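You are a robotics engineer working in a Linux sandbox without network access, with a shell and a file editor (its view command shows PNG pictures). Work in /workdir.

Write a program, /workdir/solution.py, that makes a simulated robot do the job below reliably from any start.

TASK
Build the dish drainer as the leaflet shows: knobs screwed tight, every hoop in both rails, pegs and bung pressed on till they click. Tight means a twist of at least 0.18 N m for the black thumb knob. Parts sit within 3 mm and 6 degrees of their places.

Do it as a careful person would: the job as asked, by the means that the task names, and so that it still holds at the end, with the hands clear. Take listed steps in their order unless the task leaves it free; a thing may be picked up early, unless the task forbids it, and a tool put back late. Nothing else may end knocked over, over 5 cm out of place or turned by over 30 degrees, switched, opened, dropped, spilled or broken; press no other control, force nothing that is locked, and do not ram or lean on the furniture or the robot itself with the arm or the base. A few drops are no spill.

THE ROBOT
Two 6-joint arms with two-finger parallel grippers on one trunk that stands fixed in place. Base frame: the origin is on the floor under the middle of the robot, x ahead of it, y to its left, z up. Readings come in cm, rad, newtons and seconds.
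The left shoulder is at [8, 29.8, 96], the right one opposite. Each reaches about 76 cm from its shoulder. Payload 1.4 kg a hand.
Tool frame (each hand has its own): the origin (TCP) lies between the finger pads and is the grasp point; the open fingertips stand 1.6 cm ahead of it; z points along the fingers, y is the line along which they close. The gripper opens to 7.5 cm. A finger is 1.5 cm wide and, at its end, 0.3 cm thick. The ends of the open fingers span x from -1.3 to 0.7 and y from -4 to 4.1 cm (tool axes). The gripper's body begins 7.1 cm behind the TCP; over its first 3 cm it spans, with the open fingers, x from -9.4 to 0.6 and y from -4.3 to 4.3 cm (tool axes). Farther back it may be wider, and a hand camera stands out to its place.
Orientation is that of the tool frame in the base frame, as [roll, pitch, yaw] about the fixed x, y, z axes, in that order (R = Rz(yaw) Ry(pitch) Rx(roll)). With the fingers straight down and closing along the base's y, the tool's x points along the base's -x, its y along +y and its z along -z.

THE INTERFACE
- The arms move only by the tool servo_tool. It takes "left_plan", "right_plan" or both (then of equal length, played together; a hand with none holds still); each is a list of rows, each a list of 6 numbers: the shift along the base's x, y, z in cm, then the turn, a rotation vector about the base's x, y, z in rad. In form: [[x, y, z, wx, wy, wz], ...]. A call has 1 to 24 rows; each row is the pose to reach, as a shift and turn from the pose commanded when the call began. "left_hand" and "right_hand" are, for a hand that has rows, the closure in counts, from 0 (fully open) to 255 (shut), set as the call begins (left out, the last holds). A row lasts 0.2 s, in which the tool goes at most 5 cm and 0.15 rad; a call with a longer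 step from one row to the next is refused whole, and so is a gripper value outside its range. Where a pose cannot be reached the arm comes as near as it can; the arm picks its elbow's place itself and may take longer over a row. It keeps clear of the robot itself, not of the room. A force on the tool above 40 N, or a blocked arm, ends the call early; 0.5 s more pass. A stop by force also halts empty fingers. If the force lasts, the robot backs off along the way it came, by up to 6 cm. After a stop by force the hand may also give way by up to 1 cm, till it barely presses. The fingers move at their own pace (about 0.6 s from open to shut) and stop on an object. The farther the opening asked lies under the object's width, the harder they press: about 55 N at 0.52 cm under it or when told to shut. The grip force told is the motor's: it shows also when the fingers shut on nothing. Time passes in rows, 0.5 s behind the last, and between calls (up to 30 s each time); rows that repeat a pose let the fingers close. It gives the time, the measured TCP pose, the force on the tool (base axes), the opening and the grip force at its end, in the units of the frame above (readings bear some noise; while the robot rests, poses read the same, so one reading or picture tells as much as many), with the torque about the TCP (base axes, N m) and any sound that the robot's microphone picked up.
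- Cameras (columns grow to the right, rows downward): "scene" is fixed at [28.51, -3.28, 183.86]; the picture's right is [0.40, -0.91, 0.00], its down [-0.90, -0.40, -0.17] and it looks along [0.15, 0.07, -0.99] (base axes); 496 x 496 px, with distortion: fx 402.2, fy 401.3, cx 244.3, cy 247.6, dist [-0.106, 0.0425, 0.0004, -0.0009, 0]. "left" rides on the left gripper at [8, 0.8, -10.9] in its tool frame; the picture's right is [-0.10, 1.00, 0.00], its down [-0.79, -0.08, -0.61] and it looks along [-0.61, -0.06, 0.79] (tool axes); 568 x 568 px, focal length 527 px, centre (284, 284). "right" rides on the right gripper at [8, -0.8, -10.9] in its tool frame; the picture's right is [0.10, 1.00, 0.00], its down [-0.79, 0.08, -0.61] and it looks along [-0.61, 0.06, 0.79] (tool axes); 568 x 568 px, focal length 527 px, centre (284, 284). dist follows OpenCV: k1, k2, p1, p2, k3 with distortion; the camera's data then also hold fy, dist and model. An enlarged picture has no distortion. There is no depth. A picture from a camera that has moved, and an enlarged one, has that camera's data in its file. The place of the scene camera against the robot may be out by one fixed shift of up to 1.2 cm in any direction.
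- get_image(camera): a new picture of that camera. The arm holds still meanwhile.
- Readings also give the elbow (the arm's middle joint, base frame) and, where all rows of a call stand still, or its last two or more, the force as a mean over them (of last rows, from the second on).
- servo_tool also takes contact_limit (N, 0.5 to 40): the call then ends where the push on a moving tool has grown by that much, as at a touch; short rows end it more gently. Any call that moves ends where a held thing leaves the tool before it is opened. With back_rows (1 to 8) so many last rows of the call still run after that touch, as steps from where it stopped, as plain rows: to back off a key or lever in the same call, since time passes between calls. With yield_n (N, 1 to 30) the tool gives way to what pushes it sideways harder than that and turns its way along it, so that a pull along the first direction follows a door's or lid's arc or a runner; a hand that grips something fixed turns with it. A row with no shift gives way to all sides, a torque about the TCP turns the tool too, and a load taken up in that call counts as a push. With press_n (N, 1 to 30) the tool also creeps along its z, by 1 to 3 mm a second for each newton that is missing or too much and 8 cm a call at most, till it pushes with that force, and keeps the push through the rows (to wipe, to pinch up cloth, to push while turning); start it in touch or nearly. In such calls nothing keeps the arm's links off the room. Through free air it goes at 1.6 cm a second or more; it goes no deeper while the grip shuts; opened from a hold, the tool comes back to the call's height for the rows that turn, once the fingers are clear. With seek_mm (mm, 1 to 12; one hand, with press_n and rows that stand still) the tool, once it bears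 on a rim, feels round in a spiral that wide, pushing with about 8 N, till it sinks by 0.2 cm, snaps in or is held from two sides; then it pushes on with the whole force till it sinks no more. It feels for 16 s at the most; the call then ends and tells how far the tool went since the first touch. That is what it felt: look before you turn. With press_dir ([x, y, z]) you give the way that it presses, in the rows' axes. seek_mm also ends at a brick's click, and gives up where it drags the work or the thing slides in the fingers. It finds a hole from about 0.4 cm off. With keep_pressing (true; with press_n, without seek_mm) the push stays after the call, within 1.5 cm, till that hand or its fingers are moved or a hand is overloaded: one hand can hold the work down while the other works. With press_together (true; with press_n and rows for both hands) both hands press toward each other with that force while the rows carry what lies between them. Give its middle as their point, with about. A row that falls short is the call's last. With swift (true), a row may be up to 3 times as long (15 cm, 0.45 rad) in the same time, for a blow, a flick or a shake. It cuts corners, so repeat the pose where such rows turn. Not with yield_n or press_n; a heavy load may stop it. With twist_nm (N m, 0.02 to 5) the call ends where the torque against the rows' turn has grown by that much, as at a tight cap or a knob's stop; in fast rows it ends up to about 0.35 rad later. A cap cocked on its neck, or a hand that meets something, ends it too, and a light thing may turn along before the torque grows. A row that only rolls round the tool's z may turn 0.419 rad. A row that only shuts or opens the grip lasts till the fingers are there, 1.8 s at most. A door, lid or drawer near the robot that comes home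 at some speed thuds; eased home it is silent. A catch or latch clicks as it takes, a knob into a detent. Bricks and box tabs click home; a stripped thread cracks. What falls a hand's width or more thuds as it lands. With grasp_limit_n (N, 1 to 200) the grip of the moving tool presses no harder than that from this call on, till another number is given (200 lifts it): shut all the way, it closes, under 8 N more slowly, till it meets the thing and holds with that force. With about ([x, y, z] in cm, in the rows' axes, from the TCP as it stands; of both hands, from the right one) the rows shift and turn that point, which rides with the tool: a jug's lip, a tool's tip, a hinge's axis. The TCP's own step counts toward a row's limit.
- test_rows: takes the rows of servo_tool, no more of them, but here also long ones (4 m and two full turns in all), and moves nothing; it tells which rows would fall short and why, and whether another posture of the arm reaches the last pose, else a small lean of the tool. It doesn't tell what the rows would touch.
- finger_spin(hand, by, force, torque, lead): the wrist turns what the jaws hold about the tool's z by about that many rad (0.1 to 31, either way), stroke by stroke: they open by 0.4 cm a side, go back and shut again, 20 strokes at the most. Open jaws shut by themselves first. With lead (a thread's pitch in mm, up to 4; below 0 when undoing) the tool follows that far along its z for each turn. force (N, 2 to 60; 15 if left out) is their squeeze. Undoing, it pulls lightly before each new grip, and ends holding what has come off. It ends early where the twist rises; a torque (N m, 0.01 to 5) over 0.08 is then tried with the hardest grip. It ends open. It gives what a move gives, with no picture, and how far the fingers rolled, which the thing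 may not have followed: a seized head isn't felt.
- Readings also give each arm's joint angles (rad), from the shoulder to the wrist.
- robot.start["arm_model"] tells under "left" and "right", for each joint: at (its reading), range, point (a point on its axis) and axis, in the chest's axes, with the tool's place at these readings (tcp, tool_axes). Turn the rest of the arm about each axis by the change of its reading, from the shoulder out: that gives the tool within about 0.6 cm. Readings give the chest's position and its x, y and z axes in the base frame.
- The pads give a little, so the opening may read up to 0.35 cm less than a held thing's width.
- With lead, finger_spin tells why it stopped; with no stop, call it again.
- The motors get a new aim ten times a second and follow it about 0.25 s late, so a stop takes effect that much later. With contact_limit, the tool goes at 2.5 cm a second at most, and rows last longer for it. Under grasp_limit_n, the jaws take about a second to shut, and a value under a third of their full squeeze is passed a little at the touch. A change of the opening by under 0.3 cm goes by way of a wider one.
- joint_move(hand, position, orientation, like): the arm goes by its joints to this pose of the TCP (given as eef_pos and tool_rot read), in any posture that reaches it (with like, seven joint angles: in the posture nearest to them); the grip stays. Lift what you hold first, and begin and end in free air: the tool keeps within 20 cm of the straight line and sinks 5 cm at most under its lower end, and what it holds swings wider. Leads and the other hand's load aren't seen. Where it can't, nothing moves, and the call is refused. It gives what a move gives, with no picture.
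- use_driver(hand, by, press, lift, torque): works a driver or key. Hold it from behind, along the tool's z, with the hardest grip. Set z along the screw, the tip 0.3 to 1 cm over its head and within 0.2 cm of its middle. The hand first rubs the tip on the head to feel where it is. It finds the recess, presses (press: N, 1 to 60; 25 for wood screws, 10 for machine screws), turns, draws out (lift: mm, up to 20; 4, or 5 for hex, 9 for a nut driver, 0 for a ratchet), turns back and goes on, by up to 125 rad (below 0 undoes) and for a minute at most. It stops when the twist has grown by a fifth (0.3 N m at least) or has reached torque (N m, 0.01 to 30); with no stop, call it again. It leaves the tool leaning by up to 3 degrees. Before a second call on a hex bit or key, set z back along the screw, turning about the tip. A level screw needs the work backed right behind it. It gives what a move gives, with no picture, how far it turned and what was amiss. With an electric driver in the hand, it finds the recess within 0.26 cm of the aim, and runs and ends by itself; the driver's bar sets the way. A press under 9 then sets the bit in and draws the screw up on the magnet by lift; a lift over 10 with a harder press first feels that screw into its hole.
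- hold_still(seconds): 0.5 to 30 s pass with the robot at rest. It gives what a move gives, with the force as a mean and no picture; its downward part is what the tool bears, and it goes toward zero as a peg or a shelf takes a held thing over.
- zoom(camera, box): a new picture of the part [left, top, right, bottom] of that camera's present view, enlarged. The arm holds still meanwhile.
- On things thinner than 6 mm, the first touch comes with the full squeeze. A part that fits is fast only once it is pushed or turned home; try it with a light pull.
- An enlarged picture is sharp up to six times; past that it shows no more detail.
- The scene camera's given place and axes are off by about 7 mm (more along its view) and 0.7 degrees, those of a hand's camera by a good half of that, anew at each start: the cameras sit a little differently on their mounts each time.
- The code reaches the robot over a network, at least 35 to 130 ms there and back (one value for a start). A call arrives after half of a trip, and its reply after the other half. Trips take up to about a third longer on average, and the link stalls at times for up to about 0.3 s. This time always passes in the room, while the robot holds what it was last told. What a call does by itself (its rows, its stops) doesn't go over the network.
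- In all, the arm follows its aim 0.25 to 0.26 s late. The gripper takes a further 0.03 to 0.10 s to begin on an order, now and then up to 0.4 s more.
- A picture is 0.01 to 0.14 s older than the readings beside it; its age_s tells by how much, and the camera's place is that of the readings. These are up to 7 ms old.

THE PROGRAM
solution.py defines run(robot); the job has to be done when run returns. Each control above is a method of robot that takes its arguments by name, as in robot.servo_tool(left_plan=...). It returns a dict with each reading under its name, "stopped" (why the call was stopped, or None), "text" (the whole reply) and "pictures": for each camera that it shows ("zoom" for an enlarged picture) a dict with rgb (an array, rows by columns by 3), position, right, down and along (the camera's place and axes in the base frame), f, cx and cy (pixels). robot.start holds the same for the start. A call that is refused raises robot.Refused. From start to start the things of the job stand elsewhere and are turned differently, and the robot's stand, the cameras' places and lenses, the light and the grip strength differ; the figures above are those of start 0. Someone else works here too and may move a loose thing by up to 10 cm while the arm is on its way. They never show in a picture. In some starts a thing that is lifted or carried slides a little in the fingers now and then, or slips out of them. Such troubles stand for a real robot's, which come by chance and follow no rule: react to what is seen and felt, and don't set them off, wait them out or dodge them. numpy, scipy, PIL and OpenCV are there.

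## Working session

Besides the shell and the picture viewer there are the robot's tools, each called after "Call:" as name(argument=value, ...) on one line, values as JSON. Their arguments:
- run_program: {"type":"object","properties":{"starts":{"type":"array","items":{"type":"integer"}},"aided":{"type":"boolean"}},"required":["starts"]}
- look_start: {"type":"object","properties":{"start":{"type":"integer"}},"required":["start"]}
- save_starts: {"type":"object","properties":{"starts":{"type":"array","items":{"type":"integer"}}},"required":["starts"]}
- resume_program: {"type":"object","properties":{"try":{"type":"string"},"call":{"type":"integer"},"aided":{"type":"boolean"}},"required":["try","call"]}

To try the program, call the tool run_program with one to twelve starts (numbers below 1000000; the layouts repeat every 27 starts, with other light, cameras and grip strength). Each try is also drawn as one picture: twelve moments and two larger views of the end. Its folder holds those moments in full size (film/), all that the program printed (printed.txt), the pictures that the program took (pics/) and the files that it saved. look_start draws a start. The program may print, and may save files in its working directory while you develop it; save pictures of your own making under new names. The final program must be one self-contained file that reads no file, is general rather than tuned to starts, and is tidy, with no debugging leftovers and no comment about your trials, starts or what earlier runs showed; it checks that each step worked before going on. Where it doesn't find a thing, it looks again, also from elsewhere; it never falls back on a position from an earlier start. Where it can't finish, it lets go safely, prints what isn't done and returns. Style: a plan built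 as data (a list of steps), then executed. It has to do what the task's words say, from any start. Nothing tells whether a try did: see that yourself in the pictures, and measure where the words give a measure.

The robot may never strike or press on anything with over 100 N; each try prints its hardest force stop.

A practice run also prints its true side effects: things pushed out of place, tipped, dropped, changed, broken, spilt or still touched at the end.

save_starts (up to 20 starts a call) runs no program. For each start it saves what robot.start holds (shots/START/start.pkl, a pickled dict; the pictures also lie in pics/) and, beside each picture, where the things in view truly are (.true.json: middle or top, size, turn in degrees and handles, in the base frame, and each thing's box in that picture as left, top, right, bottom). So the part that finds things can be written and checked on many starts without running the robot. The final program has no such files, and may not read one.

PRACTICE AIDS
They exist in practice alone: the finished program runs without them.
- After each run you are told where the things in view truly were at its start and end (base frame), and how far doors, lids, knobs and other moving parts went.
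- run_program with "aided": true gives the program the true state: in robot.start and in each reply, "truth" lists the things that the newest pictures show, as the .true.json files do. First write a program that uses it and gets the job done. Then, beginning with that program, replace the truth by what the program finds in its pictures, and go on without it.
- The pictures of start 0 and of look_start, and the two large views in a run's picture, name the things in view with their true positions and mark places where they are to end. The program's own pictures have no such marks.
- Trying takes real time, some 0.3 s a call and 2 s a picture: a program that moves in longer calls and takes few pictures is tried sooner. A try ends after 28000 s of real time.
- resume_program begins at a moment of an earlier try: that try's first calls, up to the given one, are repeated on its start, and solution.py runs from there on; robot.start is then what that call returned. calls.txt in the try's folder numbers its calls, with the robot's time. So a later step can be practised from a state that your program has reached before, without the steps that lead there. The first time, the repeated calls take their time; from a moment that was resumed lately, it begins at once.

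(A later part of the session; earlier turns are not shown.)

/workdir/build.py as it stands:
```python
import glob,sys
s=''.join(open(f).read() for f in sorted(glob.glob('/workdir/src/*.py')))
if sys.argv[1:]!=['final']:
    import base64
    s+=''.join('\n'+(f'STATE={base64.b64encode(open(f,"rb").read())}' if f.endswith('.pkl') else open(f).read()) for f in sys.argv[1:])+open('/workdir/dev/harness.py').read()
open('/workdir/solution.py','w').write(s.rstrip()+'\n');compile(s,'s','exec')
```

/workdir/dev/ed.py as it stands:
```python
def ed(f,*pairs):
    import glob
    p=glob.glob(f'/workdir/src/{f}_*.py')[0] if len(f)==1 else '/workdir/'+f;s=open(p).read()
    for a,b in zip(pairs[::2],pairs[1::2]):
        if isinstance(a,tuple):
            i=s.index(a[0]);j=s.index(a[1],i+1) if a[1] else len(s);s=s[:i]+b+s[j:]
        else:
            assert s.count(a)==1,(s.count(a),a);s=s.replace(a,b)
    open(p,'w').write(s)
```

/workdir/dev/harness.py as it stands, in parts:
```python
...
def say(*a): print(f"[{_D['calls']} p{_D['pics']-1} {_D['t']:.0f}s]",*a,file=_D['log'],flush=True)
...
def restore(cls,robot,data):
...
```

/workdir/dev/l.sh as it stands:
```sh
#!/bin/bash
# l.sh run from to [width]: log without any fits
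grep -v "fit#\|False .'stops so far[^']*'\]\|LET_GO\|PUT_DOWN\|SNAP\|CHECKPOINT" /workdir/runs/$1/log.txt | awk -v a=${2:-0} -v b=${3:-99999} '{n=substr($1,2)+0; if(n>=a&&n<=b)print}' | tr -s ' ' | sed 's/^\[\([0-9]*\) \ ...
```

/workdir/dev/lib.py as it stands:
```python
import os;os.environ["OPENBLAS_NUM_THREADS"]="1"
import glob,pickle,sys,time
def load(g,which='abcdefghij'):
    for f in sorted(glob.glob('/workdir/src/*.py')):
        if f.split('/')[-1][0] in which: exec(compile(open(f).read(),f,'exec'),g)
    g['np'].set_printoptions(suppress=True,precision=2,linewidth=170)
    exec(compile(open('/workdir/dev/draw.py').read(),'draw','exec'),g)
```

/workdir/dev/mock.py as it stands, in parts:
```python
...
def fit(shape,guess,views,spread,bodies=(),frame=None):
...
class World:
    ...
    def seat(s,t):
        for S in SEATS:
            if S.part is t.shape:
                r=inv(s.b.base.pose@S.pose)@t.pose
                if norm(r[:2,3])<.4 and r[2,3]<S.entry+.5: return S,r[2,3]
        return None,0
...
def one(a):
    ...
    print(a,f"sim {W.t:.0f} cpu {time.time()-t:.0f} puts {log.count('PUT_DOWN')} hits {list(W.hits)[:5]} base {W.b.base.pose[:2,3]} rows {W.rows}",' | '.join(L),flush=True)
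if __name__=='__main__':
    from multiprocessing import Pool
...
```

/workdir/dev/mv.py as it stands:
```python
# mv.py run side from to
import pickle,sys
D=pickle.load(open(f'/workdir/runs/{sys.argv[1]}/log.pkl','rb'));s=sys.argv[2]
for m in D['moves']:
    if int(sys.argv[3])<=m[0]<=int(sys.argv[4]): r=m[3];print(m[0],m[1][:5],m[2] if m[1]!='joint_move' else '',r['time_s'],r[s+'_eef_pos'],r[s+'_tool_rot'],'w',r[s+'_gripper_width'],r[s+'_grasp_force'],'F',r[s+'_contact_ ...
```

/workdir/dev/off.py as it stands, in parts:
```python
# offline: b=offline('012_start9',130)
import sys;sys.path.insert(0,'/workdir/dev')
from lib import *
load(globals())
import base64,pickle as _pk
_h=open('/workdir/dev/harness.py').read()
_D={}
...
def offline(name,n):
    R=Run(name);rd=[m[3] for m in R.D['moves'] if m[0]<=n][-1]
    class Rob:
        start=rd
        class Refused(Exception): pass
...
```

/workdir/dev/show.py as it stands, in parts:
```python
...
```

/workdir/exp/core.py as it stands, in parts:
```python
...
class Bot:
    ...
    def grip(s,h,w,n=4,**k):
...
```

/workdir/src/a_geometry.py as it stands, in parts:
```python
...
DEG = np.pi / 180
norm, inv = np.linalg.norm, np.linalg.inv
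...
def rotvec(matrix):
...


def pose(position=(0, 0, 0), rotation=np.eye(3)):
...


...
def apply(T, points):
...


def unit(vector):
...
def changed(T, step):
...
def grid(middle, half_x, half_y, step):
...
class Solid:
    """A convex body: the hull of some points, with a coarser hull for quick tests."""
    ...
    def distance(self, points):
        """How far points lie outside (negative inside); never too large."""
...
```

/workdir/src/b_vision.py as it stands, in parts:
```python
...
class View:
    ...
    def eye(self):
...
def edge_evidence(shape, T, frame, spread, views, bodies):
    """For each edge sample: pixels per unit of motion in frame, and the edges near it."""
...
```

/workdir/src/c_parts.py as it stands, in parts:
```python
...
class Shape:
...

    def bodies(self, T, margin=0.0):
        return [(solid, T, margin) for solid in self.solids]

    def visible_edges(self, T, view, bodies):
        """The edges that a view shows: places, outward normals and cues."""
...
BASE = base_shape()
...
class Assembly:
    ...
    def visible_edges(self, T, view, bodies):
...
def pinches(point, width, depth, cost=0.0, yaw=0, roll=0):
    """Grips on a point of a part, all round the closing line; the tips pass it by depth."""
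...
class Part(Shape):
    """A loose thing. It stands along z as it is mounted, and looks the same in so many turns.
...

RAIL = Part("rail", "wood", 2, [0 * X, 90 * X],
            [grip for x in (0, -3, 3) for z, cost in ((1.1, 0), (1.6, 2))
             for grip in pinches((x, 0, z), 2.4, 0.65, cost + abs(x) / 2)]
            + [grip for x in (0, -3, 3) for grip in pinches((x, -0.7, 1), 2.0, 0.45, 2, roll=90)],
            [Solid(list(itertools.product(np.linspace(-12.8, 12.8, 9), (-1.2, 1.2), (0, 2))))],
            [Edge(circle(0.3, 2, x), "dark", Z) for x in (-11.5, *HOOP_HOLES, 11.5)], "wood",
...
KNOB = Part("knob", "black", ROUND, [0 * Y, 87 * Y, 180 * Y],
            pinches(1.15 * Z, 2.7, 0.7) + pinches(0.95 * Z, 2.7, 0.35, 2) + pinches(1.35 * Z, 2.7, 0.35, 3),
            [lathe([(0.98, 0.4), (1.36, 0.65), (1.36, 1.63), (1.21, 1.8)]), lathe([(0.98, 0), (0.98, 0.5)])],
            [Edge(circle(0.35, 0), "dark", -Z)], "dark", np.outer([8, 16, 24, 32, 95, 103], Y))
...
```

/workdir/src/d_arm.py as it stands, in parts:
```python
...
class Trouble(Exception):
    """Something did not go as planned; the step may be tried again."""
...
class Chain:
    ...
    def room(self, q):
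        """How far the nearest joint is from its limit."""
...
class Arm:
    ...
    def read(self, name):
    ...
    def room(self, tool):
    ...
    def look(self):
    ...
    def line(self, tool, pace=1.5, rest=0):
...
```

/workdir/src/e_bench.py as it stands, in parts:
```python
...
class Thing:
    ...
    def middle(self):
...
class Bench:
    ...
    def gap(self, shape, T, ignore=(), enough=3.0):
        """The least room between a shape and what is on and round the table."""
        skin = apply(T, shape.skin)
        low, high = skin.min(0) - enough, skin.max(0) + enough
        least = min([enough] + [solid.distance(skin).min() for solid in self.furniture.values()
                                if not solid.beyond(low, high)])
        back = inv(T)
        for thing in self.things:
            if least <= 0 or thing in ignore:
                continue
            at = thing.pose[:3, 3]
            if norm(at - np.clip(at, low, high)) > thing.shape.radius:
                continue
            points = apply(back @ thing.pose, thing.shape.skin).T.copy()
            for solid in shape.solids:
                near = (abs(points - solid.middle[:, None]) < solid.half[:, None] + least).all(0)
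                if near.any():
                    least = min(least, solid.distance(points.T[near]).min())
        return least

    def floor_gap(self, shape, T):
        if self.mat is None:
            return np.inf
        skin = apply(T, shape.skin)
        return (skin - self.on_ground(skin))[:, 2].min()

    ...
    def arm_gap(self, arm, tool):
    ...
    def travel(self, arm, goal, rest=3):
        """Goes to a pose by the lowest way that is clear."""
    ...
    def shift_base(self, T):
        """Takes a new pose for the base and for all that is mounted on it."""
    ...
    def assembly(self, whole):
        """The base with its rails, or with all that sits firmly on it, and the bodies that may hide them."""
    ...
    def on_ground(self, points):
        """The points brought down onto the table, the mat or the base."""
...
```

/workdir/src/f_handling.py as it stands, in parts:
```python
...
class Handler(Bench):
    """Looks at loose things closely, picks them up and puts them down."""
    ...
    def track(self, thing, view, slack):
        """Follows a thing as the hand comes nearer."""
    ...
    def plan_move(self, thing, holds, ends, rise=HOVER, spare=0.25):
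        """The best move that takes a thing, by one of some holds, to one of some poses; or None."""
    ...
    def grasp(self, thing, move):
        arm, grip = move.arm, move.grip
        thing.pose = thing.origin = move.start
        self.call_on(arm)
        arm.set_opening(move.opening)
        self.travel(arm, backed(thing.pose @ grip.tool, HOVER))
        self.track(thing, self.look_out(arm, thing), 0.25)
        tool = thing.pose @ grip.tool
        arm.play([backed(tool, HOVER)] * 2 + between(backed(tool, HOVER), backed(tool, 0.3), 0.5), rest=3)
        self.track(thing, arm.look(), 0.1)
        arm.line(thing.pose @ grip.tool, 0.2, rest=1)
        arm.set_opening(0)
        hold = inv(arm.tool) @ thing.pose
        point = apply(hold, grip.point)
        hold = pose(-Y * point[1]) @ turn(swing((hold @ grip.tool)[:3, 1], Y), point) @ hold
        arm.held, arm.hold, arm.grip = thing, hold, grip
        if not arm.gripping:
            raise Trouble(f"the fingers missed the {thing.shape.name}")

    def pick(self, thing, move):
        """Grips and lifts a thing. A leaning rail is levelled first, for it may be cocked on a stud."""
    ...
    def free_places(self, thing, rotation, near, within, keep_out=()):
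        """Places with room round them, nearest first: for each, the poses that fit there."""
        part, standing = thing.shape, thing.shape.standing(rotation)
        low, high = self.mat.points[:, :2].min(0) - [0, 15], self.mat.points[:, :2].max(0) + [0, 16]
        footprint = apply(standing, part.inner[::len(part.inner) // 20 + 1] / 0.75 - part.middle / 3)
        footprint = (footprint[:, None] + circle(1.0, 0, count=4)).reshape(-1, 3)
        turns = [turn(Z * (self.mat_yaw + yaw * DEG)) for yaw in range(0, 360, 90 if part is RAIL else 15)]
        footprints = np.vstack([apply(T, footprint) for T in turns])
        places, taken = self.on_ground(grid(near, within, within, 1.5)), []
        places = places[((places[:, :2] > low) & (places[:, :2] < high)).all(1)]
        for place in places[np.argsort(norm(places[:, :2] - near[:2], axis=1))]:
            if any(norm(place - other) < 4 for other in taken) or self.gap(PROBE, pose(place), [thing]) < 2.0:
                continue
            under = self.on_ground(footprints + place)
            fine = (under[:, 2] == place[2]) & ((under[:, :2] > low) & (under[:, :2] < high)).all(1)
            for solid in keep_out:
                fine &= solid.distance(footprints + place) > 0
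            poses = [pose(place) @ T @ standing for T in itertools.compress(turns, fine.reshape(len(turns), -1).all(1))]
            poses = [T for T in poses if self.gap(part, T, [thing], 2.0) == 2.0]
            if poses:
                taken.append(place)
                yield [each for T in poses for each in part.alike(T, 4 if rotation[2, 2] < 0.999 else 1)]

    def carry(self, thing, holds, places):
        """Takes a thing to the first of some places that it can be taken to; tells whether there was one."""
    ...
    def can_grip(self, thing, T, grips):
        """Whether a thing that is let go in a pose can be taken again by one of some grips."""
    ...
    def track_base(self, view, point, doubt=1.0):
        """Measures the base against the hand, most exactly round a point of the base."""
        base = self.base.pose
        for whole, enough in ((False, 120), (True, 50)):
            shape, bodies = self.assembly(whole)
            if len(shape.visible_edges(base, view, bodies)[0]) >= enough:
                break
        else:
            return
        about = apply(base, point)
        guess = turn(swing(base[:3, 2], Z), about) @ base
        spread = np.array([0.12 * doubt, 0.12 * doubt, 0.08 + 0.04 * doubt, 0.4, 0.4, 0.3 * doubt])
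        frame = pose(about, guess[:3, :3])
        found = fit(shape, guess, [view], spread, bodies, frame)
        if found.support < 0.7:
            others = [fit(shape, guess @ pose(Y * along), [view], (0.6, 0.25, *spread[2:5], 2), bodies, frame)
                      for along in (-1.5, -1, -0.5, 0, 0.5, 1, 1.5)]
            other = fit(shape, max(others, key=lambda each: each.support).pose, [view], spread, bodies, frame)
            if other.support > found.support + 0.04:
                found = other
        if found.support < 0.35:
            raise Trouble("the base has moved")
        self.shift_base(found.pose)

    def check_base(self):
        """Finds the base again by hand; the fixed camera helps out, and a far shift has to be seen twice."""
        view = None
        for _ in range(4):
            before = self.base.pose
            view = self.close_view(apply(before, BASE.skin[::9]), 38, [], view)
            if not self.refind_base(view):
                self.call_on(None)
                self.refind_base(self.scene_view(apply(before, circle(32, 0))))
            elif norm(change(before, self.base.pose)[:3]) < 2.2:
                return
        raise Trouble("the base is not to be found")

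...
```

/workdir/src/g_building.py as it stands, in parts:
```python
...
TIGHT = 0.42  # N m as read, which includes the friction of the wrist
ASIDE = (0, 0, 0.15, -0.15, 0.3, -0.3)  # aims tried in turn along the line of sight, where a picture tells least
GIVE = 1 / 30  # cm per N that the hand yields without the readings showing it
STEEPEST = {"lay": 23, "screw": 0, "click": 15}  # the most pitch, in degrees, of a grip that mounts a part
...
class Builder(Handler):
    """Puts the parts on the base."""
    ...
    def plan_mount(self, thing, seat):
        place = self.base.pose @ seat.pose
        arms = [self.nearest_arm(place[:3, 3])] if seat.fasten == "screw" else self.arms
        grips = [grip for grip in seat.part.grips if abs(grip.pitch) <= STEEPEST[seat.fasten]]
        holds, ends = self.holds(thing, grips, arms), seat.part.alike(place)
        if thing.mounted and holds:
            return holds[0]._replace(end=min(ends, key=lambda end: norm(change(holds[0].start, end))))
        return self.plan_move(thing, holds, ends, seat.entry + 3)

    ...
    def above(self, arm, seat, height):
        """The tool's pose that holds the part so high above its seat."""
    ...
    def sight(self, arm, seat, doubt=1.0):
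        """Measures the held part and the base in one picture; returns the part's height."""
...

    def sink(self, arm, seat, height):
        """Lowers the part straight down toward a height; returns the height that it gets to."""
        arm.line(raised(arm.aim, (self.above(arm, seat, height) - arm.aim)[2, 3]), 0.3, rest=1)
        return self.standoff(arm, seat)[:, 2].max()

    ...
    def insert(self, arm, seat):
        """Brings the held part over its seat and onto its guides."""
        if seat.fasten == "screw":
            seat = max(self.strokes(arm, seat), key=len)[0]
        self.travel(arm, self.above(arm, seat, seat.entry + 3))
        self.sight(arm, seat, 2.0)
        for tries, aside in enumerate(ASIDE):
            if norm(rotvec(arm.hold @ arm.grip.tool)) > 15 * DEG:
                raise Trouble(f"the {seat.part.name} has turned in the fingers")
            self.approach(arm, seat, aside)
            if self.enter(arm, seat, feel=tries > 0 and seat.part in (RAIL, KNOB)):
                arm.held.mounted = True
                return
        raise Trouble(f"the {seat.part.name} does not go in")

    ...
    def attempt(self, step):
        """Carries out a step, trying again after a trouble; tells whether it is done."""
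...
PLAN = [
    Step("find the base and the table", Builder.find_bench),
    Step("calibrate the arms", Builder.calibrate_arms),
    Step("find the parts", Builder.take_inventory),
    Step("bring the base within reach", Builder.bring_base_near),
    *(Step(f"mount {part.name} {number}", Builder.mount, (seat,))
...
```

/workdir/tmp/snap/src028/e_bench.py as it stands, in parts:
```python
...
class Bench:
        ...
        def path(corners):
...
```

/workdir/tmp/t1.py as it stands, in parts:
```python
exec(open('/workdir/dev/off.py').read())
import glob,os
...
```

```bash
cd /workdir; grep "track_base" runs/029_start55/log.txt | sed -n 1,12p | cut -c1-150; grep -l "track_base Assembly s=[0-9.]* n=[23][0-9] " runs/029*/log.txt; grep "^\[352 " runs/029_start55/log.txt | cut -c1-120
```

```text
[269 p79 614s]   fit#1144 track_base Assembly s=0.93 n=57 at [56.03 11.13 74.29] d=[ 0.01 -0.29  0.22 -0.15 -0.11 -0.29]
[286 p81 654s]   fit#1149 track_base Assembly s=0.98 n=30 at [40.36 12.42 74.07] d=[ 0.11 -0.04 -0.   -0.    0.   -0.21]
[302 p83 686s]   fit#1154 track_base Assembly s=0.98 n=29 at [40.19 12.46 74.07] d=[ 0.18 -0.1  -0.   -0.    0.   -0.58]
[350 p95 784s]   fit#1414 track_base Assembly s=0.63 n=40 at [40.17 12.39 74.03] d=[ 0.05 -0.32 -0.04  0.09  0.03  0.04]
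[350 p95 784s]   fit#1415 track_base Assembly s=0.75 n=33 at [40.1  11.24 74.07] d=[ 0.02  0.02  0.    0.   -0.   -0.24]
[350 p95 784s]   fit#1416 track_base Assembly s=0.75 n=33 at [40.12 11.74 74.07] d=[ 0.02  0.02  0.    0.   -0.   -0.24]
[350 p95 784s]   fit#1417 track_base Assembly s=0.75 n=37 at [40.12 12.18 74.09] d=[ 0.02 -0.04  0.02 -0.01  0.02 -0.2 ]
[350 p95 784s]   fit#1418 track_base Assembly s=0.59 n=44 at [40.11 12.67 74.17] d=[-0.   -0.05  0.1  -0.09  0.07 -0.31]
[350 p95 784s]   fit#1419 track_base Assembly s=0.49 n=56 at [40.13 13.43 74.12] d=[ 0.    0.21  0.05 -0.08 -0.03 -0.44]
[350 p95 784s]   fit#1420 track_base Assembly s=0.48 n=58 at [40.17 13.63 74.05] d=[ 0.04 -0.09 -0.02  0.04  0.01 -0.15]
[350 p95 784s]   fit#1421 track_base Assembly s=0.43 n=62 at [40.2  13.85 74.03] d=[ 0.05 -0.37 -0.05  0.12  0.07  0.06]
[350 p95 784s]   fit#1422 track_base Assembly s=0.75 n=33 at [40.11 11.74 74.07] d=[-0.    0.   -0.    0.   -0.   -0.01]
runs/029_start55/log.txt
runs/029_start57/log.txt
runs/029_start59/log.txt
runs/029_start60/log.txt
runs/029_start62/log.txt
runs/029_start64/log.txt
runs/029_start67/log.txt
runs/029_start69/log.txt
[352 p96 787s]   fit#1423 check_hold rail s=0.81 n=141 at [45.23 17.22 79.08] d=[ 0.   -0.   -0.01 -0.11  0.    0.07]
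[352 p96 787s]   fit#1424 check_hold rail s=0.84 n=140 at [45.23 17.2  79.05] d=[ 0.   -0.03 -0.04 -0.38  0.01  0.15]
[352 p96 787s]   fit#1425 check_hold rail s=0.84 n=141 at [45.23 17.19 79.05] d=[ 0.   -0.04 -0.04 -0.43  0.01  0.2 ]
[352 p96 787s]   fit#1426 track_base Assembly s=0.79 n=38 at [40.01 11.94 74.04] d=[-0.1   0.21 -0.04  0.02 -0.15 -0.32]
[352 p96 787s]    sight  [0.07 0.12 4.43 0.07 0.03 4.38] hold [ 0.13 -0.01  0.25 -0.01 -0.28 -0.19] F [-0.8  1.2  2.2] 0
```

```bash
cd /workdir; n=$(grep -m1 -n "mount rail 1" runs/029_start61/log.txt | cut -d: -f1); tail -n +$n runs/029_start61/log.txt | grep "track_base\|GRASP" | head -3 | cut -c1-190; python dev/show.py 029_start55 2 500 96:1426,1423 81:1149
```

```text
[264 p73 583s] GRASP rail@[41.87 57.14 72.67] T3 move(left c=3.9 g=0.50 z0=[ 0.26  0.05 -0.96] to [46.88  2.94 74.09] x1=[ 0.    0.97 -0.26])
[275 p76 607s]   fit#1100 track_base Assembly s=0.86 n=77 at [42.02 -2.67 73.65] d=[ 0.16 -0.13  0.19 -0.27  0.08  0.06]
[277 p77 610s]   fit#1104 track_base Assembly s=0.85 n=69 at [41.99 -2.7  73.66] d=[-0.04 -0.03  0.04 -0.16  0.03  0.05]
```

View /workdir/tmp/a.png

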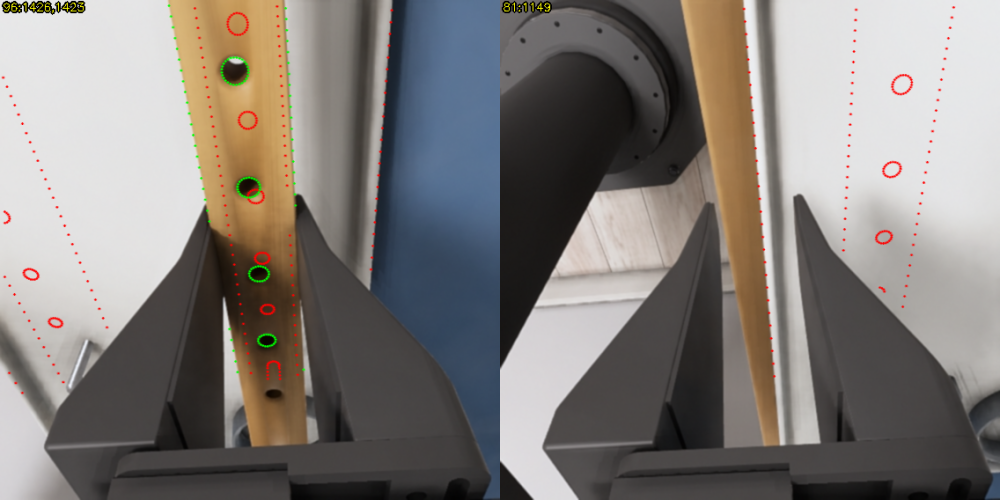

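```bash
cd /workdir; cat > tmp/t2.py <<'E'
exec(open('/workdir/dev/off.py').read())
b,R=offline('029_start55',315)
v=R.pic(96);base=R.fits[1426]['pose'];rail=R.fits[1423]['pose']
for d in [(0,0,0),(0,0,2),(0,0,4),(0,0,6),(0,0,9),(0,3,2),(0,-3,2),(0,6,2),(0,-6,2),(-3,0,2),(3,0,2),(0,9,2)]:
    w=copy.copy(v);S=pose(d);w.camera=S@v.camera;w.hidden_by=[(s,S@T,m) for s,T,m in v.hidden_by]
    g,o,wt=edge_evidence(BASE,base,pose(apply(base,(5,5.5,0))),np.zeros(6),[w],RAIL.bodies(S@rail,.15))
    sp=np.array([.24,.24,.16,.4*DEG,.4*DEG,.6*DEG]);g=g*sp
    print(d,len(g),(np.sqrt(np.diag(inv(g.T@g/6.25*.6+np.eye(6))))*sp*[1,1,1,57,57,57]).round(2))
E
python tmp/t2.py
```

```text
(0, 0, 0) 38 [0.03 0.13 0.1  0.36 0.37 0.28]
(0, 0, 2) 58 [0.03 0.13 0.1  0.36 0.35 0.27]
(0, 0, 4) 67 [0.03 0.12 0.1  0.35 0.34 0.27]
(0, 0, 6) 70 [0.03 0.12 0.1  0.35 0.35 0.26]
(0, 0, 9) 89 [0.03 0.11 0.09 0.32 0.35 0.24]
(0, 3, 2) 34 [0.03 0.24 0.1  0.37 0.37 0.3 ]
(0, -3, 2) 81 [0.04 0.1  0.09 0.33 0.35 0.25]
(0, 6, 2) 36 [0.03 0.24 0.1  0.38 0.37 0.3 ]
(0, -6, 2) 91 [0.04 0.08 0.09 0.31 0.33 0.24]
(-3, 0, 2) 43 [0.04 0.24 0.07 0.34 0.38 0.26]
(3, 0, 2) 49 [0.15 0.16 0.13 0.35 0.36 0.42]
(0, 9, 2) 47 [0.04 0.06 0.08 0.32 0.37 0.25]
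```

```bash
cd /workdir; cat > tmp/e2.py <<'E'
import sys;sys.path.insert(0,'dev')
from ed import ed
ed('f',
('''        for whole, enough in''','''        about = apply(base, point)'''),
'''        shape, bodies = self.assembly(whole=False)
        if len(shape.visible_edges(base, view, bodies)[0]) < 80:
            shape, bodies = self.assembly(whole=True)
''',
('''            other = fit(shape, max(others''','''    def check_base'''),
'''            other = fit(shape, max(others, key=lambda each: each.support).pose, [view], spread, bodies, frame)
            if other.support > found.support + 0.04 and other.support * other.count > found.support * found.count + 3:
                found = other
        if found.support > 0.35:
            self.shift_base(found.pose)
        elif found.count > 50:
            raise Trouble("the base has moved")

''')
ed('g',
('''ASIDE = (''','''GIVE ='''),
'''# A picture tells least along the line of sight. Each try at a seat gives how far off in
# that direction the hand first looks from (None: no extra look), and how far off it aims.
TRIES = ((0, 0), (None, 0), (-7, 0.15), (8, -0.15), (0, 0.3), (None, -0.3))
''',
('''        self.travel(arm, self.above(arm, seat, seat.entry + 3))''','''            if norm(rotvec(arm.hold @'''),
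'''        for tries, (lookout, aside) in enumerate(TRIES):
            if lookout is not None:
                self.take_bearings(arm, seat, lookout)
''',
'''    def sink(self''','''    def take_bearings(self, arm, seat, aside):
        """Sights the seat from well above it, and from so far aside if there is room."""
        tool = self.above(arm, seat, seat.entry + 3)
        shifted = pose(aside * unit(tool[:3, 0] * [1, 1, 0])) @ tool
        self.travel(arm, shifted if arm.room(shifted) > 0.1 and self.arm_gap(arm, shifted) > 2 else tool)
        self.sight(arm, seat, 2.0)

    def sink(self''')
E
python tmp/e2.py && python build.py && cat > exp/x12.py <<'E'
LIMIT=1500
def run(robot):
    b=restore(Builder,robot,STATE)
    ap=Builder.approach
    def biased(self,arm,seat,aside):
        ap(self,arm,seat,aside)
        if seat.part in (RAIL,KNOB): arm.line(changed(arm.aim,np.array([0.1,0.28,0,0,0,.4*DEG])),0.2,rest=3);say('BIASED')
    Builder.approach=biased
    for step in PLAN[4:7]+PLAN[10:15]:
        if not b.attempt(step): break
E
python build.py exp/x12.py runs/029_start55/cp_315.pkl; time python dev/mock.py 6 16:1 11 3
```

```text
6 sim 1251 cpu 53 puts 8 hits [] base [41. -7.] rows [29, 30, 30, 30] The dish drainer is built.
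16:1 sim 1359 cpu 85 puts 11 hits [] base [43.1 -5. ] rows [30, 30, 29, 30] The dish drainer is built.
3 sim 1438 cpu 272 puts 13 hits [] base [40. -3.] rows [30, 30, 30, 30] The dish drainer is built.
11 sim 1260 cpu 331 puts 8 hits [] base [37.  1.] rows [30, 31, 30, 30] The dish drainer is built.
real	6m25.338s
user	12m16.570s
sys	0m0.324s
```

```bash
cd /workdir; cat > tmp/prof.py <<'E'
import sys,cProfile,pstats
sys.argv=['x']
src=open('/workdir/dev/mock.py').read().replace("if __name__=='__main__':","if 0:")
exec(src)
_sa=Handler.set_aside
def sa(self,thing,*a):
    t=time.time();d=f"{thing.shape.name} {thing.middle.round()} {thing.pose[2,2]:.2f}";r=_sa(self,thing,*a);print(d,r,round(time.time()-t),file=sys.stderr);return r
Handler.set_aside=sa
cProfile.run("one('11')",'/tmp/p');pstats.Stats('/tmp/p').sort_stats('cumtime').print_stats('src',14)
E
python tmp/prof.py 2>&1 | cut -c1-140 | grep -v "^$"
```

```text
rail [32. 11. 76.] 1.00 True 2
rail [38. 11. 76.] 1.00 True 2
peg [ 33. -16.  79.] 1.00 True 7
knob [27.  1. 75.] 0.92 True 3
knob [ 36. -40.  75.] -1.00 True 282
knob [ 36. -30.  76.] 0.05 True 71
knob [ 41. -29.  76.] 1.00 True 3
11 sim 1260 cpu 415 puts 8 hits [] base [37.  1.] rows [30, 31, 30, 30] The dish drainer is built.
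Wed Dec 23 01:46:29 2026    /tmp/p
         305811295 function calls (302897701 primitive calls) in 415.513 seconds
   Ordered by: cumulative time
   List reduced from 611 to 221 due to restriction <'src'>
   List reduced from 221 to 14 due to restriction <14>
   ncalls  tottime  percall  cumtime  percall filename:lineno(function)
        1    0.000    0.000  415.449  415.449 /workdir/src/g_building.py:367(run)
       23    0.000    0.000  415.448   18.063 /workdir/src/g_building.py:338(attempt)
       18    0.000    0.000  384.136   21.341 /workdir/src/g_building.py:272(mount)
       18    0.000    0.000  377.398   20.967 /workdir/src/g_building.py:69(fetch)
        7    0.000    0.000  368.529   52.647 /workdir/src/f_handling.py:342(shift)
        7    0.001    0.000  368.525   52.646 /workdir/src/f_handling.py:321(set_aside)
   265611    5.215    0.000  365.080    0.001 /workdir/src/f_handling.py:170(reach)
       25    0.005    0.000  355.751   14.230 /workdir/src/f_handling.py:306(carry)
      370    0.059    0.000  350.676    0.948 /workdir/src/f_handling.py:338(<genexpr>)
    22009    0.122    0.000  344.139    0.016 /workdir/src/f_handling.py:315(can_grip)
   268632    0.451    0.000  338.624    0.001 /workdir/src/f_handling.py:318(<genexpr>)
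   377220   54.099    0.000  224.260    0.001 /workdir/src/e_bench.py:67(gap)
   120460    0.157    0.000   89.971    0.001 /workdir/src/f_handling.py:184(<genexpr>)
   260371    1.113    0.000   65.146    0.000 /workdir/src/e_bench.py:87(floor_gap)
```

```bash
cd /workdir; cat > tmp/e3.py <<'E'
import sys;sys.path.insert(0,'dev')
from ed import ed
ed('f',
('''    def carry(self''','''                self.pick(thing, move)
                self.put_down'''),
'''    def carry(self, thing, holds, places, next_grips=None):
        """Takes a thing to the first of some places that will do; tells whether there was one."""
        for ends in itertools.islice(places, 24 if holds else 0):
            move = self.plan_move(thing, holds, ends, spare=1.0)
            if move and next_grips and not self.can_grip(thing, move.end, next_grips):
                ends = [T for T in ends if self.can_grip(thing, T, next_grips)]
                move = self.plan_move(thing, holds, ends, spare=1.0)
            if move:
''',
'''self.carry(thing, holds, ([T for T in ends if self.can_grip(thing, T, grips)] for ends in places))''','''self.carry(thing, holds, places, grips)''')
E
python tmp/e3.py; python build.py exp/x12.py runs/029_start55/cp_315.pkl; (python dev/mock.py 11 3 2 7 13 8:1 5 10 15 > tmp/m.txt 2>&1 &)
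```

```text
(no output)
```

Call:
resume_program(try="029_start55", call=315, aided=true)

```text
start 55: the program ran to its end; ended at 874 s after 68 calls; force stops 0; side effects: drainer rail0 is still touched; picture: runs/031_start55/film.png
truly, at the start (base frame, cm): drainer base middle [57.0, 11.0, 76.5], turned -90.0 degrees; beech rail middle [36.5, 16.0, 75.7], turned -90.0 degrees; beech rail middle [42.5, 16.0, 75.7], turned -90.0 degrees; wire hoop middle [39.8, 42.0, 80.2], turned -90.0 degrees; wire hoop middle [44.4, 42.0, 80.2], turned -90.0 degrees; wire hoop middle [49.0, 42.0, 80.2], turned -90.0 degrees; wire hoop middle [53.6, 42.0, 80.2], turned -90.0 degrees; wire hoop middle [58.2, 42.0, 80.2], turned -90.0 degrees; wire hoop middle [62.8, 42.0, 80.2], turned -90.0 degrees; cutlery cup middle [50.2, -28.5, 78.7], turned 69.0 degrees; cutlery divider middle [40.1, -17.3, 79.6], turned -80.0 degrees; black thumb knob middle [44.0, 0.1, 75.6], turned 155.0 degrees; black thumb knob middle [43.2, -26.5, 75.6], turned -113.0 degrees; black thumb knob middle [40.8, -32.4, 74.9], turned -110.0 degrees; black thumb knob middle [39.2, -8.9, 75.6], turned 57.0 degrees; glass peg middle [33.5, -24.4, 79.4], turned -169.0 degrees
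truly, at the end (base frame, cm): drainer base middle [41.0, 12.5, 76.5], turned -92.0 degrees; beech rail middle [48.5, 58.0, 75.0], turned 0.0 degrees; beech rail middle [53.7, 55.5, 75.0], turned 0.0 degrees; wire hoop middle [39.8, 42.0, 80.2], turned -90.0 degrees; wire hoop middle [44.4, 42.0, 80.2], turned -90.0 degrees; wire hoop middle [49.0, 42.0, 80.2], turned -90.0 degrees; wire hoop middle [53.6, 42.0, 80.2], turned -90.0 degrees; wire hoop middle [58.2, 42.0, 80.2], turned -90.0 degrees; cutlery cup middle [50.2, -28.5, 78.7], turned 69.0 degrees; cutlery divider middle [40.1, -17.3, 79.6], turned -80.0 degrees; black thumb knob middle [38.0, -27.2, 75.6], turned 129.0 degrees; black thumb knob middle [43.2, -26.5, 75.6], turned -113.0 degrees; black thumb knob middle [40.8, -32.4, 74.9], turned -110.0 degrees; black thumb knob middle [41.2, -37.7, 74.9], turned 70.0 degrees; glass peg middle [33.5, -24.4, 79.4], turned -169.0 degrees; glass peg middle [31.2, -19.5, 78.7], turned 0.0 degrees
mount rail 1: the rail cannot be gripped where it lies
mount rail 1: the fingers missed the rail
mount rail 1: the fingers missed the rail
mount rail 1: the rail cannot be gripped where it lies
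mount rail 1: the fingers missed the rail
calls 383 pics 24 sim 874.5 real 132 cpu 44
```

```bash
cd /workdir; cat tmp/m.txt; dev/l.sh 031_start55 0 400 200; python dev/mv.py 031_start55 left 335 345 | cut -c1-150
```

```text
11 sim 1260 cpu 56 puts 8 hits [] base [37.  1.] rows [30, 31, 30, 30] The dish drainer is built.
3 sim 1438 cpu 62 puts 13 hits [] base [40. -3.] rows [30, 30, 30, 30] The dish drainer is built.
2 sim 1382 cpu 57 puts 12 hits [] base [42.9 -5.6] rows [30, 30, 30, 30] The dish drainer is built.
7 sim 1238 cpu 51 puts 8 hits [] base [40.4 -5. ] rows [30, 30, 29, 30] The dish drainer is built.
8:1 sim 1183 cpu 50 puts 7 hits [] base [39.1  1. ] rows [30, 30, 29, 30] The dish drainer is built.
13 sim 1452 cpu 69 puts 14 hits [] base [39.1 -1.8] rows [30, 30, 30, 30] The dish drainer is built.
5 sim 1471 cpu 63 puts 13 hits [] base [38.  0.] rows [23, 24, 29, 30] The dish drainer is built.
10 sim 1365 cpu 59 puts 11 hits [294] base [37. 10.] rows [21, 20, 30, 30] The dish drainer is built.
15 sim 1279 cpu 57 puts 9 hits [601] base [37. 10.] rows [21, 20, 30, 30] The dish drainer is built.
[315 p-1 0s] ===== mount rail 1
[315 p-1 0s] EXAMINE rail@[46.38 55.4 73.49] T0
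[315 p-1 0s] JM 710.9 [0. -0.01 -0.01]
320 p1 SET_ASIDE rail@[51.76 56.87 73.4] T0 
320 p1 -> False
320 p1 EXAMINE rail@[46.34 59.84 73.46] T0
324 p3 SET_ASIDE rail@[46.3 60.11 73.4] T2 
324 p3 -> False
324 p3 RECOVER
324 p3 CHECK_BASE
326 p4 EXAMINE rail@[46.3 60.11 73.4] T2
330 p6 GRASP rail@[46.27 60.03 73.23] T1 move(left c=7.8 g=2.00 z0=[0.26 0.02 -0.97] to [45.19 17.97 74.69] x1=[0.02 0.97 -0.26])
337 p8 TROUBLE in grasp the fingers missed the rail
337 p8 RECOVER
340 p8 CHECK_BASE
343 p9 EXAMINE rail@[46.38 59.95 73.46] T0
345 p10 EXAMINE rail@[46.74 59.24 72.99] T0
347 p11 GRASP rail@[46.78 59.11 73.01] T0 move(left c=14.6 g=4.25 z0=[0.38 0. -0.92] to [45.22 17.98 74.69] x1=[0.02 0.92 -0.38])
354 p13 TROUBLE in grasp the fingers missed the rail
354 p13 RECOVER
357 p13 CHECK_BASE
361 p14 EXAMINE rail@[46.63 59.38 73.41] T0
363 p15 EXAMINE rail@[46.78 58.69 73.] T0
367 p17 SET_ASIDE rail@[46.73 58.97 73.28] T0 
367 p17 -> False
367 p17 EXAMINE rail@[51.76 56.87 73.4] T0
371 p19 SET_ASIDE rail@[52.01 56.32 73.26] T1 
371 p19 -> False
371 p19 RECOVER
371 p19 CHECK_BASE
373 p20 EXAMINE rail@[46.73 58.97 73.28] T0
376 p21 GRASP rail@[47. 58.95 72.99] T0 move(left c=7.4 g=0.50 z0=[0.26 0.01 -0.97] to [45.17 18.02 74.69] x1=[0.02 0.97 -0.26])
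383 p23 TROUBLE in grasp the fingers missed the rail
336 servo {} 763.8 [44.75, 59.23, 77.14] [3.123, 0.23, 3.112] w 4.37 0.7 F [-5.7, -1.5, 26.9]  
337 servo {'left_hand': 255} 765.0 [45.12, 59.39, 77.16] [3.115, 0.241, 3.117] w 0.02 40.7 F [-3.3, -2.2, 27.1]  
338 servo {'left_hand': 220} 766.0 [45.14, 59.62, 77.12] [3.101, 0.243, 3.114] w 1.01 0.4 F [-1.1, -0.9, 26.8]  
339 servo {} 768.0 [45.27, 59.67, 79.28] [3.102, 0.243, 3.115] w 1.0 0.0 F [0.5, 0.9, -3.6]  
340 servo {} 769.5 [45.36, 59.65, 81.4] [3.1, 0.243, 3.113] w 1.0 0.0 F [0.7, 0.6, -4.2]  
341 servo {'left_hand': 0} 770.9 [45.37, 59.66, 81.52] [3.101, 0.241, 3.114] w 7.48 0.0 F [-2.0, -1.1, -3.5]  
342 servo {} 774.8 [32.06, 21.77, 91.53] [-2.817, 0.309, 2.559] w 7.48 0.0 F [5.5, 0.2, 1.0]  
344 servo {} 780.6 [30.74, 58.68, 89.98] [-3.109, 0.342, -3.016] w 7.48 0.1 F [-2.7, -4.8, -1.3]  
```

```bash
cd /workdir; grep "^\[33[3-7] " runs/031_start55/log.txt | cut -c1-140; ls runs/031_start55/pics | head -3;  python dev/mv.py 031_start55 left 330 337 | cut -c1-150; python dev/show.py 031_start55 3 380 2 3 5 6 7 8
```

```text
[333 p7 758s]   fit#369 match rail s=0.58 n=232 at [51.98 57.04 73.13] d=[ 0.22  0.17 -0.28 -0.04  0.02  0.3 ]
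[333 p7 758s]   fit#370 match rail s=0.59 n=211 at [46.36 60.2  73.22] d=[ 0.08  0.16 -0.01 -0.06  0.05 -0.19]
[333 p7 758s]   fit#371 match rail s=0.59 n=211 at [46.36 60.2  73.22] d=[ 0.08  0.16 -0.01 -0.03  0.05 -0.19]
[333 p7 758s]   fit#372 match rail s=0.59 n=211 at [46.35 60.2  73.23] d=[-0.01 -0.    0.01 -0.03  0.04  0.  ]
[335 p8 762s]   fit#373 match rail s=0.55 n=213 at [46.38 60.04 72.93] d=[ 0.03 -0.16 -0.29  0.1   0.2  -0.13]
[335 p8 762s]   fit#374 match rail s=0.55 n=214 at [46.43 60.02 72.89] d=[ 0.07 -0.17 -0.33 -0.11  0.12 -0.12]
[335 p8 762s]   fit#375 match rail s=0.56 n=217 at [46.41 60.02 72.9 ] d=[-0.01 -0.    0.01 -0.09  0.09 -0.02]
[337 p8 765s] TROUBLE in grasp the fingers missed the rail
[337 p8 765s] RECOVER
361_left.json
361_left.png
364_left.json
331 servo {'left_hand': 105} 755.2 [28.24, 63.49, 84.84] [-2.834, 0.525, -2.97] w 4.37 0.0 F [0.9, 3.1, 0.3]  
332 servo {} 758.5 [44.6, 59.22, 80.36] [3.114, 0.227, 3.101] w 4.37 0.0 F [-8.9, -6.4, 1.0]  
334 servo {} 762.2 [44.73, 59.33, 77.27] [3.124, 0.232, 3.114] w 4.37 0.4 F [2.0, 1.9, 20.1]  
336 servo {} 763.8 [44.75, 59.23, 77.14] [3.123, 0.23, 3.112] w 4.37 0.7 F [-5.7, -1.5, 26.9]  
337 servo {'left_hand': 255} 765.0 [45.12, 59.39, 77.16] [3.115, 0.241, 3.117] w 0.02 40.7 F [-3.3, -2.2, 27.1]  
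```

View /workdir/tmp/a.png

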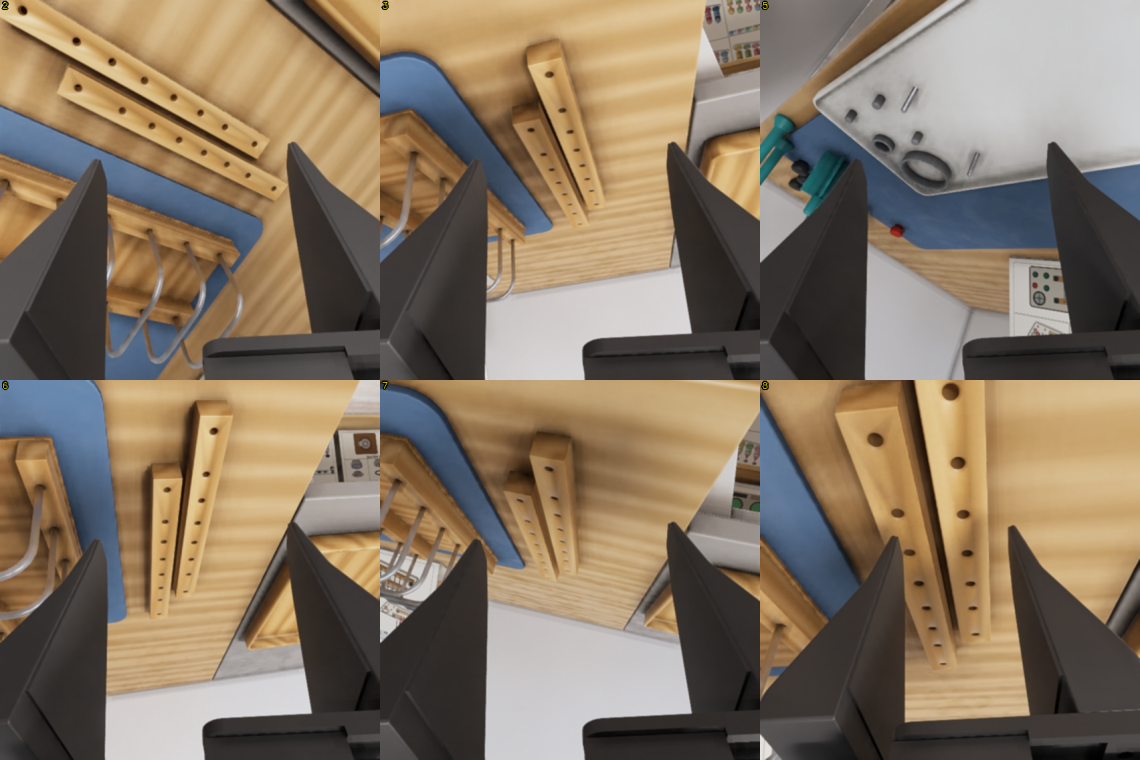

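```bash
cd /workdir; cat > tmp/e4.py <<'E'
import sys;sys.path.insert(0,'dev')
from ed import ed
ed('e',
('''        back = inv(T)
        for thing in self.things:''','''    def floor_gap'''),
'''        for thing in self.things:
            at = thing.pose[:3, 3]
            if least > 0 and thing not in ignore and norm(at - np.clip(at, low, high)) < thing.shape.radius:
                relative = inv(T) @ thing.pose
                least = shape.distance(apply(relative, thing.shape.skin), least)
                if least < 1.0:
                    least = thing.shape.distance(apply(inv(relative), shape.corners), least)
        return least

''')
ed('c','''    def bodies(self, T, margin=0.0):''','''    def distance(self, points, most):
        """How far the nearest of some points lies outside, if that is less than most."""
        columns = points.T.copy()
        for solid in self.solids:
            near = (abs(columns - solid.middle[:, None]) < solid.half[:, None] + most).all(0)
            if near.any():
                most = min(most, solid.distance(points[near]).min())
        return most

    def bodies(self, T, margin=0.0):''',
('''            [grip for x in (0, -3, 3) for z, cost in''','''            [Solid(list(itertools.product(np.linspace(-12.8'''),
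'''            [grip for x, z, depth, cost in RAIL_PINCHES for grip in pinches((x, 0, z), 2.4, depth, cost)]
            + [grip for x in (0, -3, 3, -10, 10) for grip in pinches((x, -0.7, 1), 2.0, 0.45, 2 + abs(x) / 2, roll=90)],
''',
'''RAIL = Part(''','''RAIL_PINCHES = ([(x, 1.1, 0.65, abs(x) / 2) for x in (0, -3, 3, -8, 8, -11.5, 11.5)]
                + [(x, 1.6, 0.65, 2 + abs(x) / 2) for x in (0, -3, 3)] + [(0, 1.65, 0.35, 4)])
RAIL = Part(''')
ed('g','''if abs(grip.pitch) <= STEEPEST[seat.fasten]]''','''
                 if abs(grip.pitch) <= STEEPEST[seat.fasten] and abs(grip.point[0]) < 5]''',
'''seat.part.grips 
''','''seat.part.grips
''')
ed('f','''        self.track(thing, arm.look(), 0.1)
''','''        if arm.read("contact_force")[2] > 16:
            raise Trouble(f"the fingers met something on their way to the {thing.shape.name}")
        self.track(thing, arm.look(), 0.1)
''',
'''            poses = [T for T in poses if self.gap(part, T, [thing], 2.0) == 2.0]
''','''            poses = [T for T in poses if self.gap(part, T, [thing], spare) == spare]
''',
'''        places, taken = self.on_ground(grid(near, within, within, 1.5)), []
''','''        places, taken = self.on_ground(grid(near, within, within, 1.5)), []
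        spare = 2.8 if part is RAIL else 2.0
''')
E
python tmp/e4.py; python build.py exp/x12.py runs/029_start55/cp_315.pkl; grep -h "MOCK HIT" tmp/mock/10_0/log.txt tmp/mock/15_0/log.txt | head; (python dev/mock.py 11 3 2 7 13 8:1 5 10 15 16 6 0 > tmp/m.txt 2>&1 &)
```

```text
[294 p75 600s] MOCK HIT right -0.09 [ 47.93 -20.85  77.55]
[601 p160 1180s] MOCK HIT right -0.01 [ 39.64 -33.58  76.8 ]
```

Call:
resume_program(try="029_start55", call=315, aided=true)

```text
start 55: the program ran to its end; ended at 1362 s after 351 calls; force stops 0; side effects: none; picture: runs/032_start55/film.png
truly, at the start (base frame, cm): drainer base middle [57.0, 11.0, 76.5], turned -90.0 degrees; beech rail middle [36.5, 16.0, 75.7], turned -90.0 degrees; beech rail middle [42.5, 16.0, 75.7], turned -90.0 degrees; wire hoop middle [39.8, 42.0, 80.2], turned -90.0 degrees; wire hoop middle [44.4, 42.0, 80.2], turned -90.0 degrees; wire hoop middle [49.0, 42.0, 80.2], turned -90.0 degrees; wire hoop middle [53.6, 42.0, 80.2], turned -90.0 degrees; wire hoop middle [58.2, 42.0, 80.2], turned -90.0 degrees; wire hoop middle [62.8, 42.0, 80.2], turned -90.0 degrees; cutlery cup middle [50.2, -28.5, 78.7], turned 69.0 degrees; cutlery divider middle [40.1, -17.3, 79.6], turned -80.0 degrees; black thumb knob middle [44.0, 0.1, 75.6], turned 155.0 degrees; black thumb knob middle [43.2, -26.5, 75.6], turned -113.0 degrees; black thumb knob middle [40.8, -32.4, 74.9], turned -110.0 degrees; black thumb knob middle [39.2, -8.9, 75.6], turned 57.0 degrees; glass peg middle [33.5, -24.4, 79.4], turned -169.0 degrees
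truly, at the end (base frame, cm): drainer base middle [41.0, 12.5, 76.5], turned -92.0 degrees; beech rail middle [46.2, 17.8, 76.3], turned 88.0 degrees; beech rail middle [36.2, 18.1, 76.3], turned -92.0 degrees; wire hoop middle [40.9, 10.5, 80.4], turned 178.0 degrees; wire hoop middle [41.1, 13.5, 80.4], turned 179.0 degrees; wire hoop middle [41.1, 16.5, 80.4], turned 179.0 degrees; wire hoop middle [41.2, 19.5, 80.4], turned 178.0 degrees; wire hoop middle [58.2, 42.0, 80.2], turned -90.0 degrees; wire hoop middle [62.8, 42.0, 80.2], turned -90.0 degrees; cutlery cup middle [50.2, -28.5, 78.7], turned 69.0 degrees; cutlery divider middle [40.1, -17.3, 79.6], turned -80.0 degrees; black thumb knob middle [46.6, 29.3, 78.2], turned 141.0 degrees; black thumb knob middle [43.2, -26.5, 75.6], turned -113.0 degrees; black thumb knob middle [40.8, -32.4, 74.9], turned -110.0 degrees; black thumb knob middle [41.2, -37.7, 74.9], turned 70.0 degrees; glass peg middle [33.5, -24.4, 79.4], turned -169.0 degrees
calls 666 pics 84 sim 1362.2 real 597 cpu 57
```

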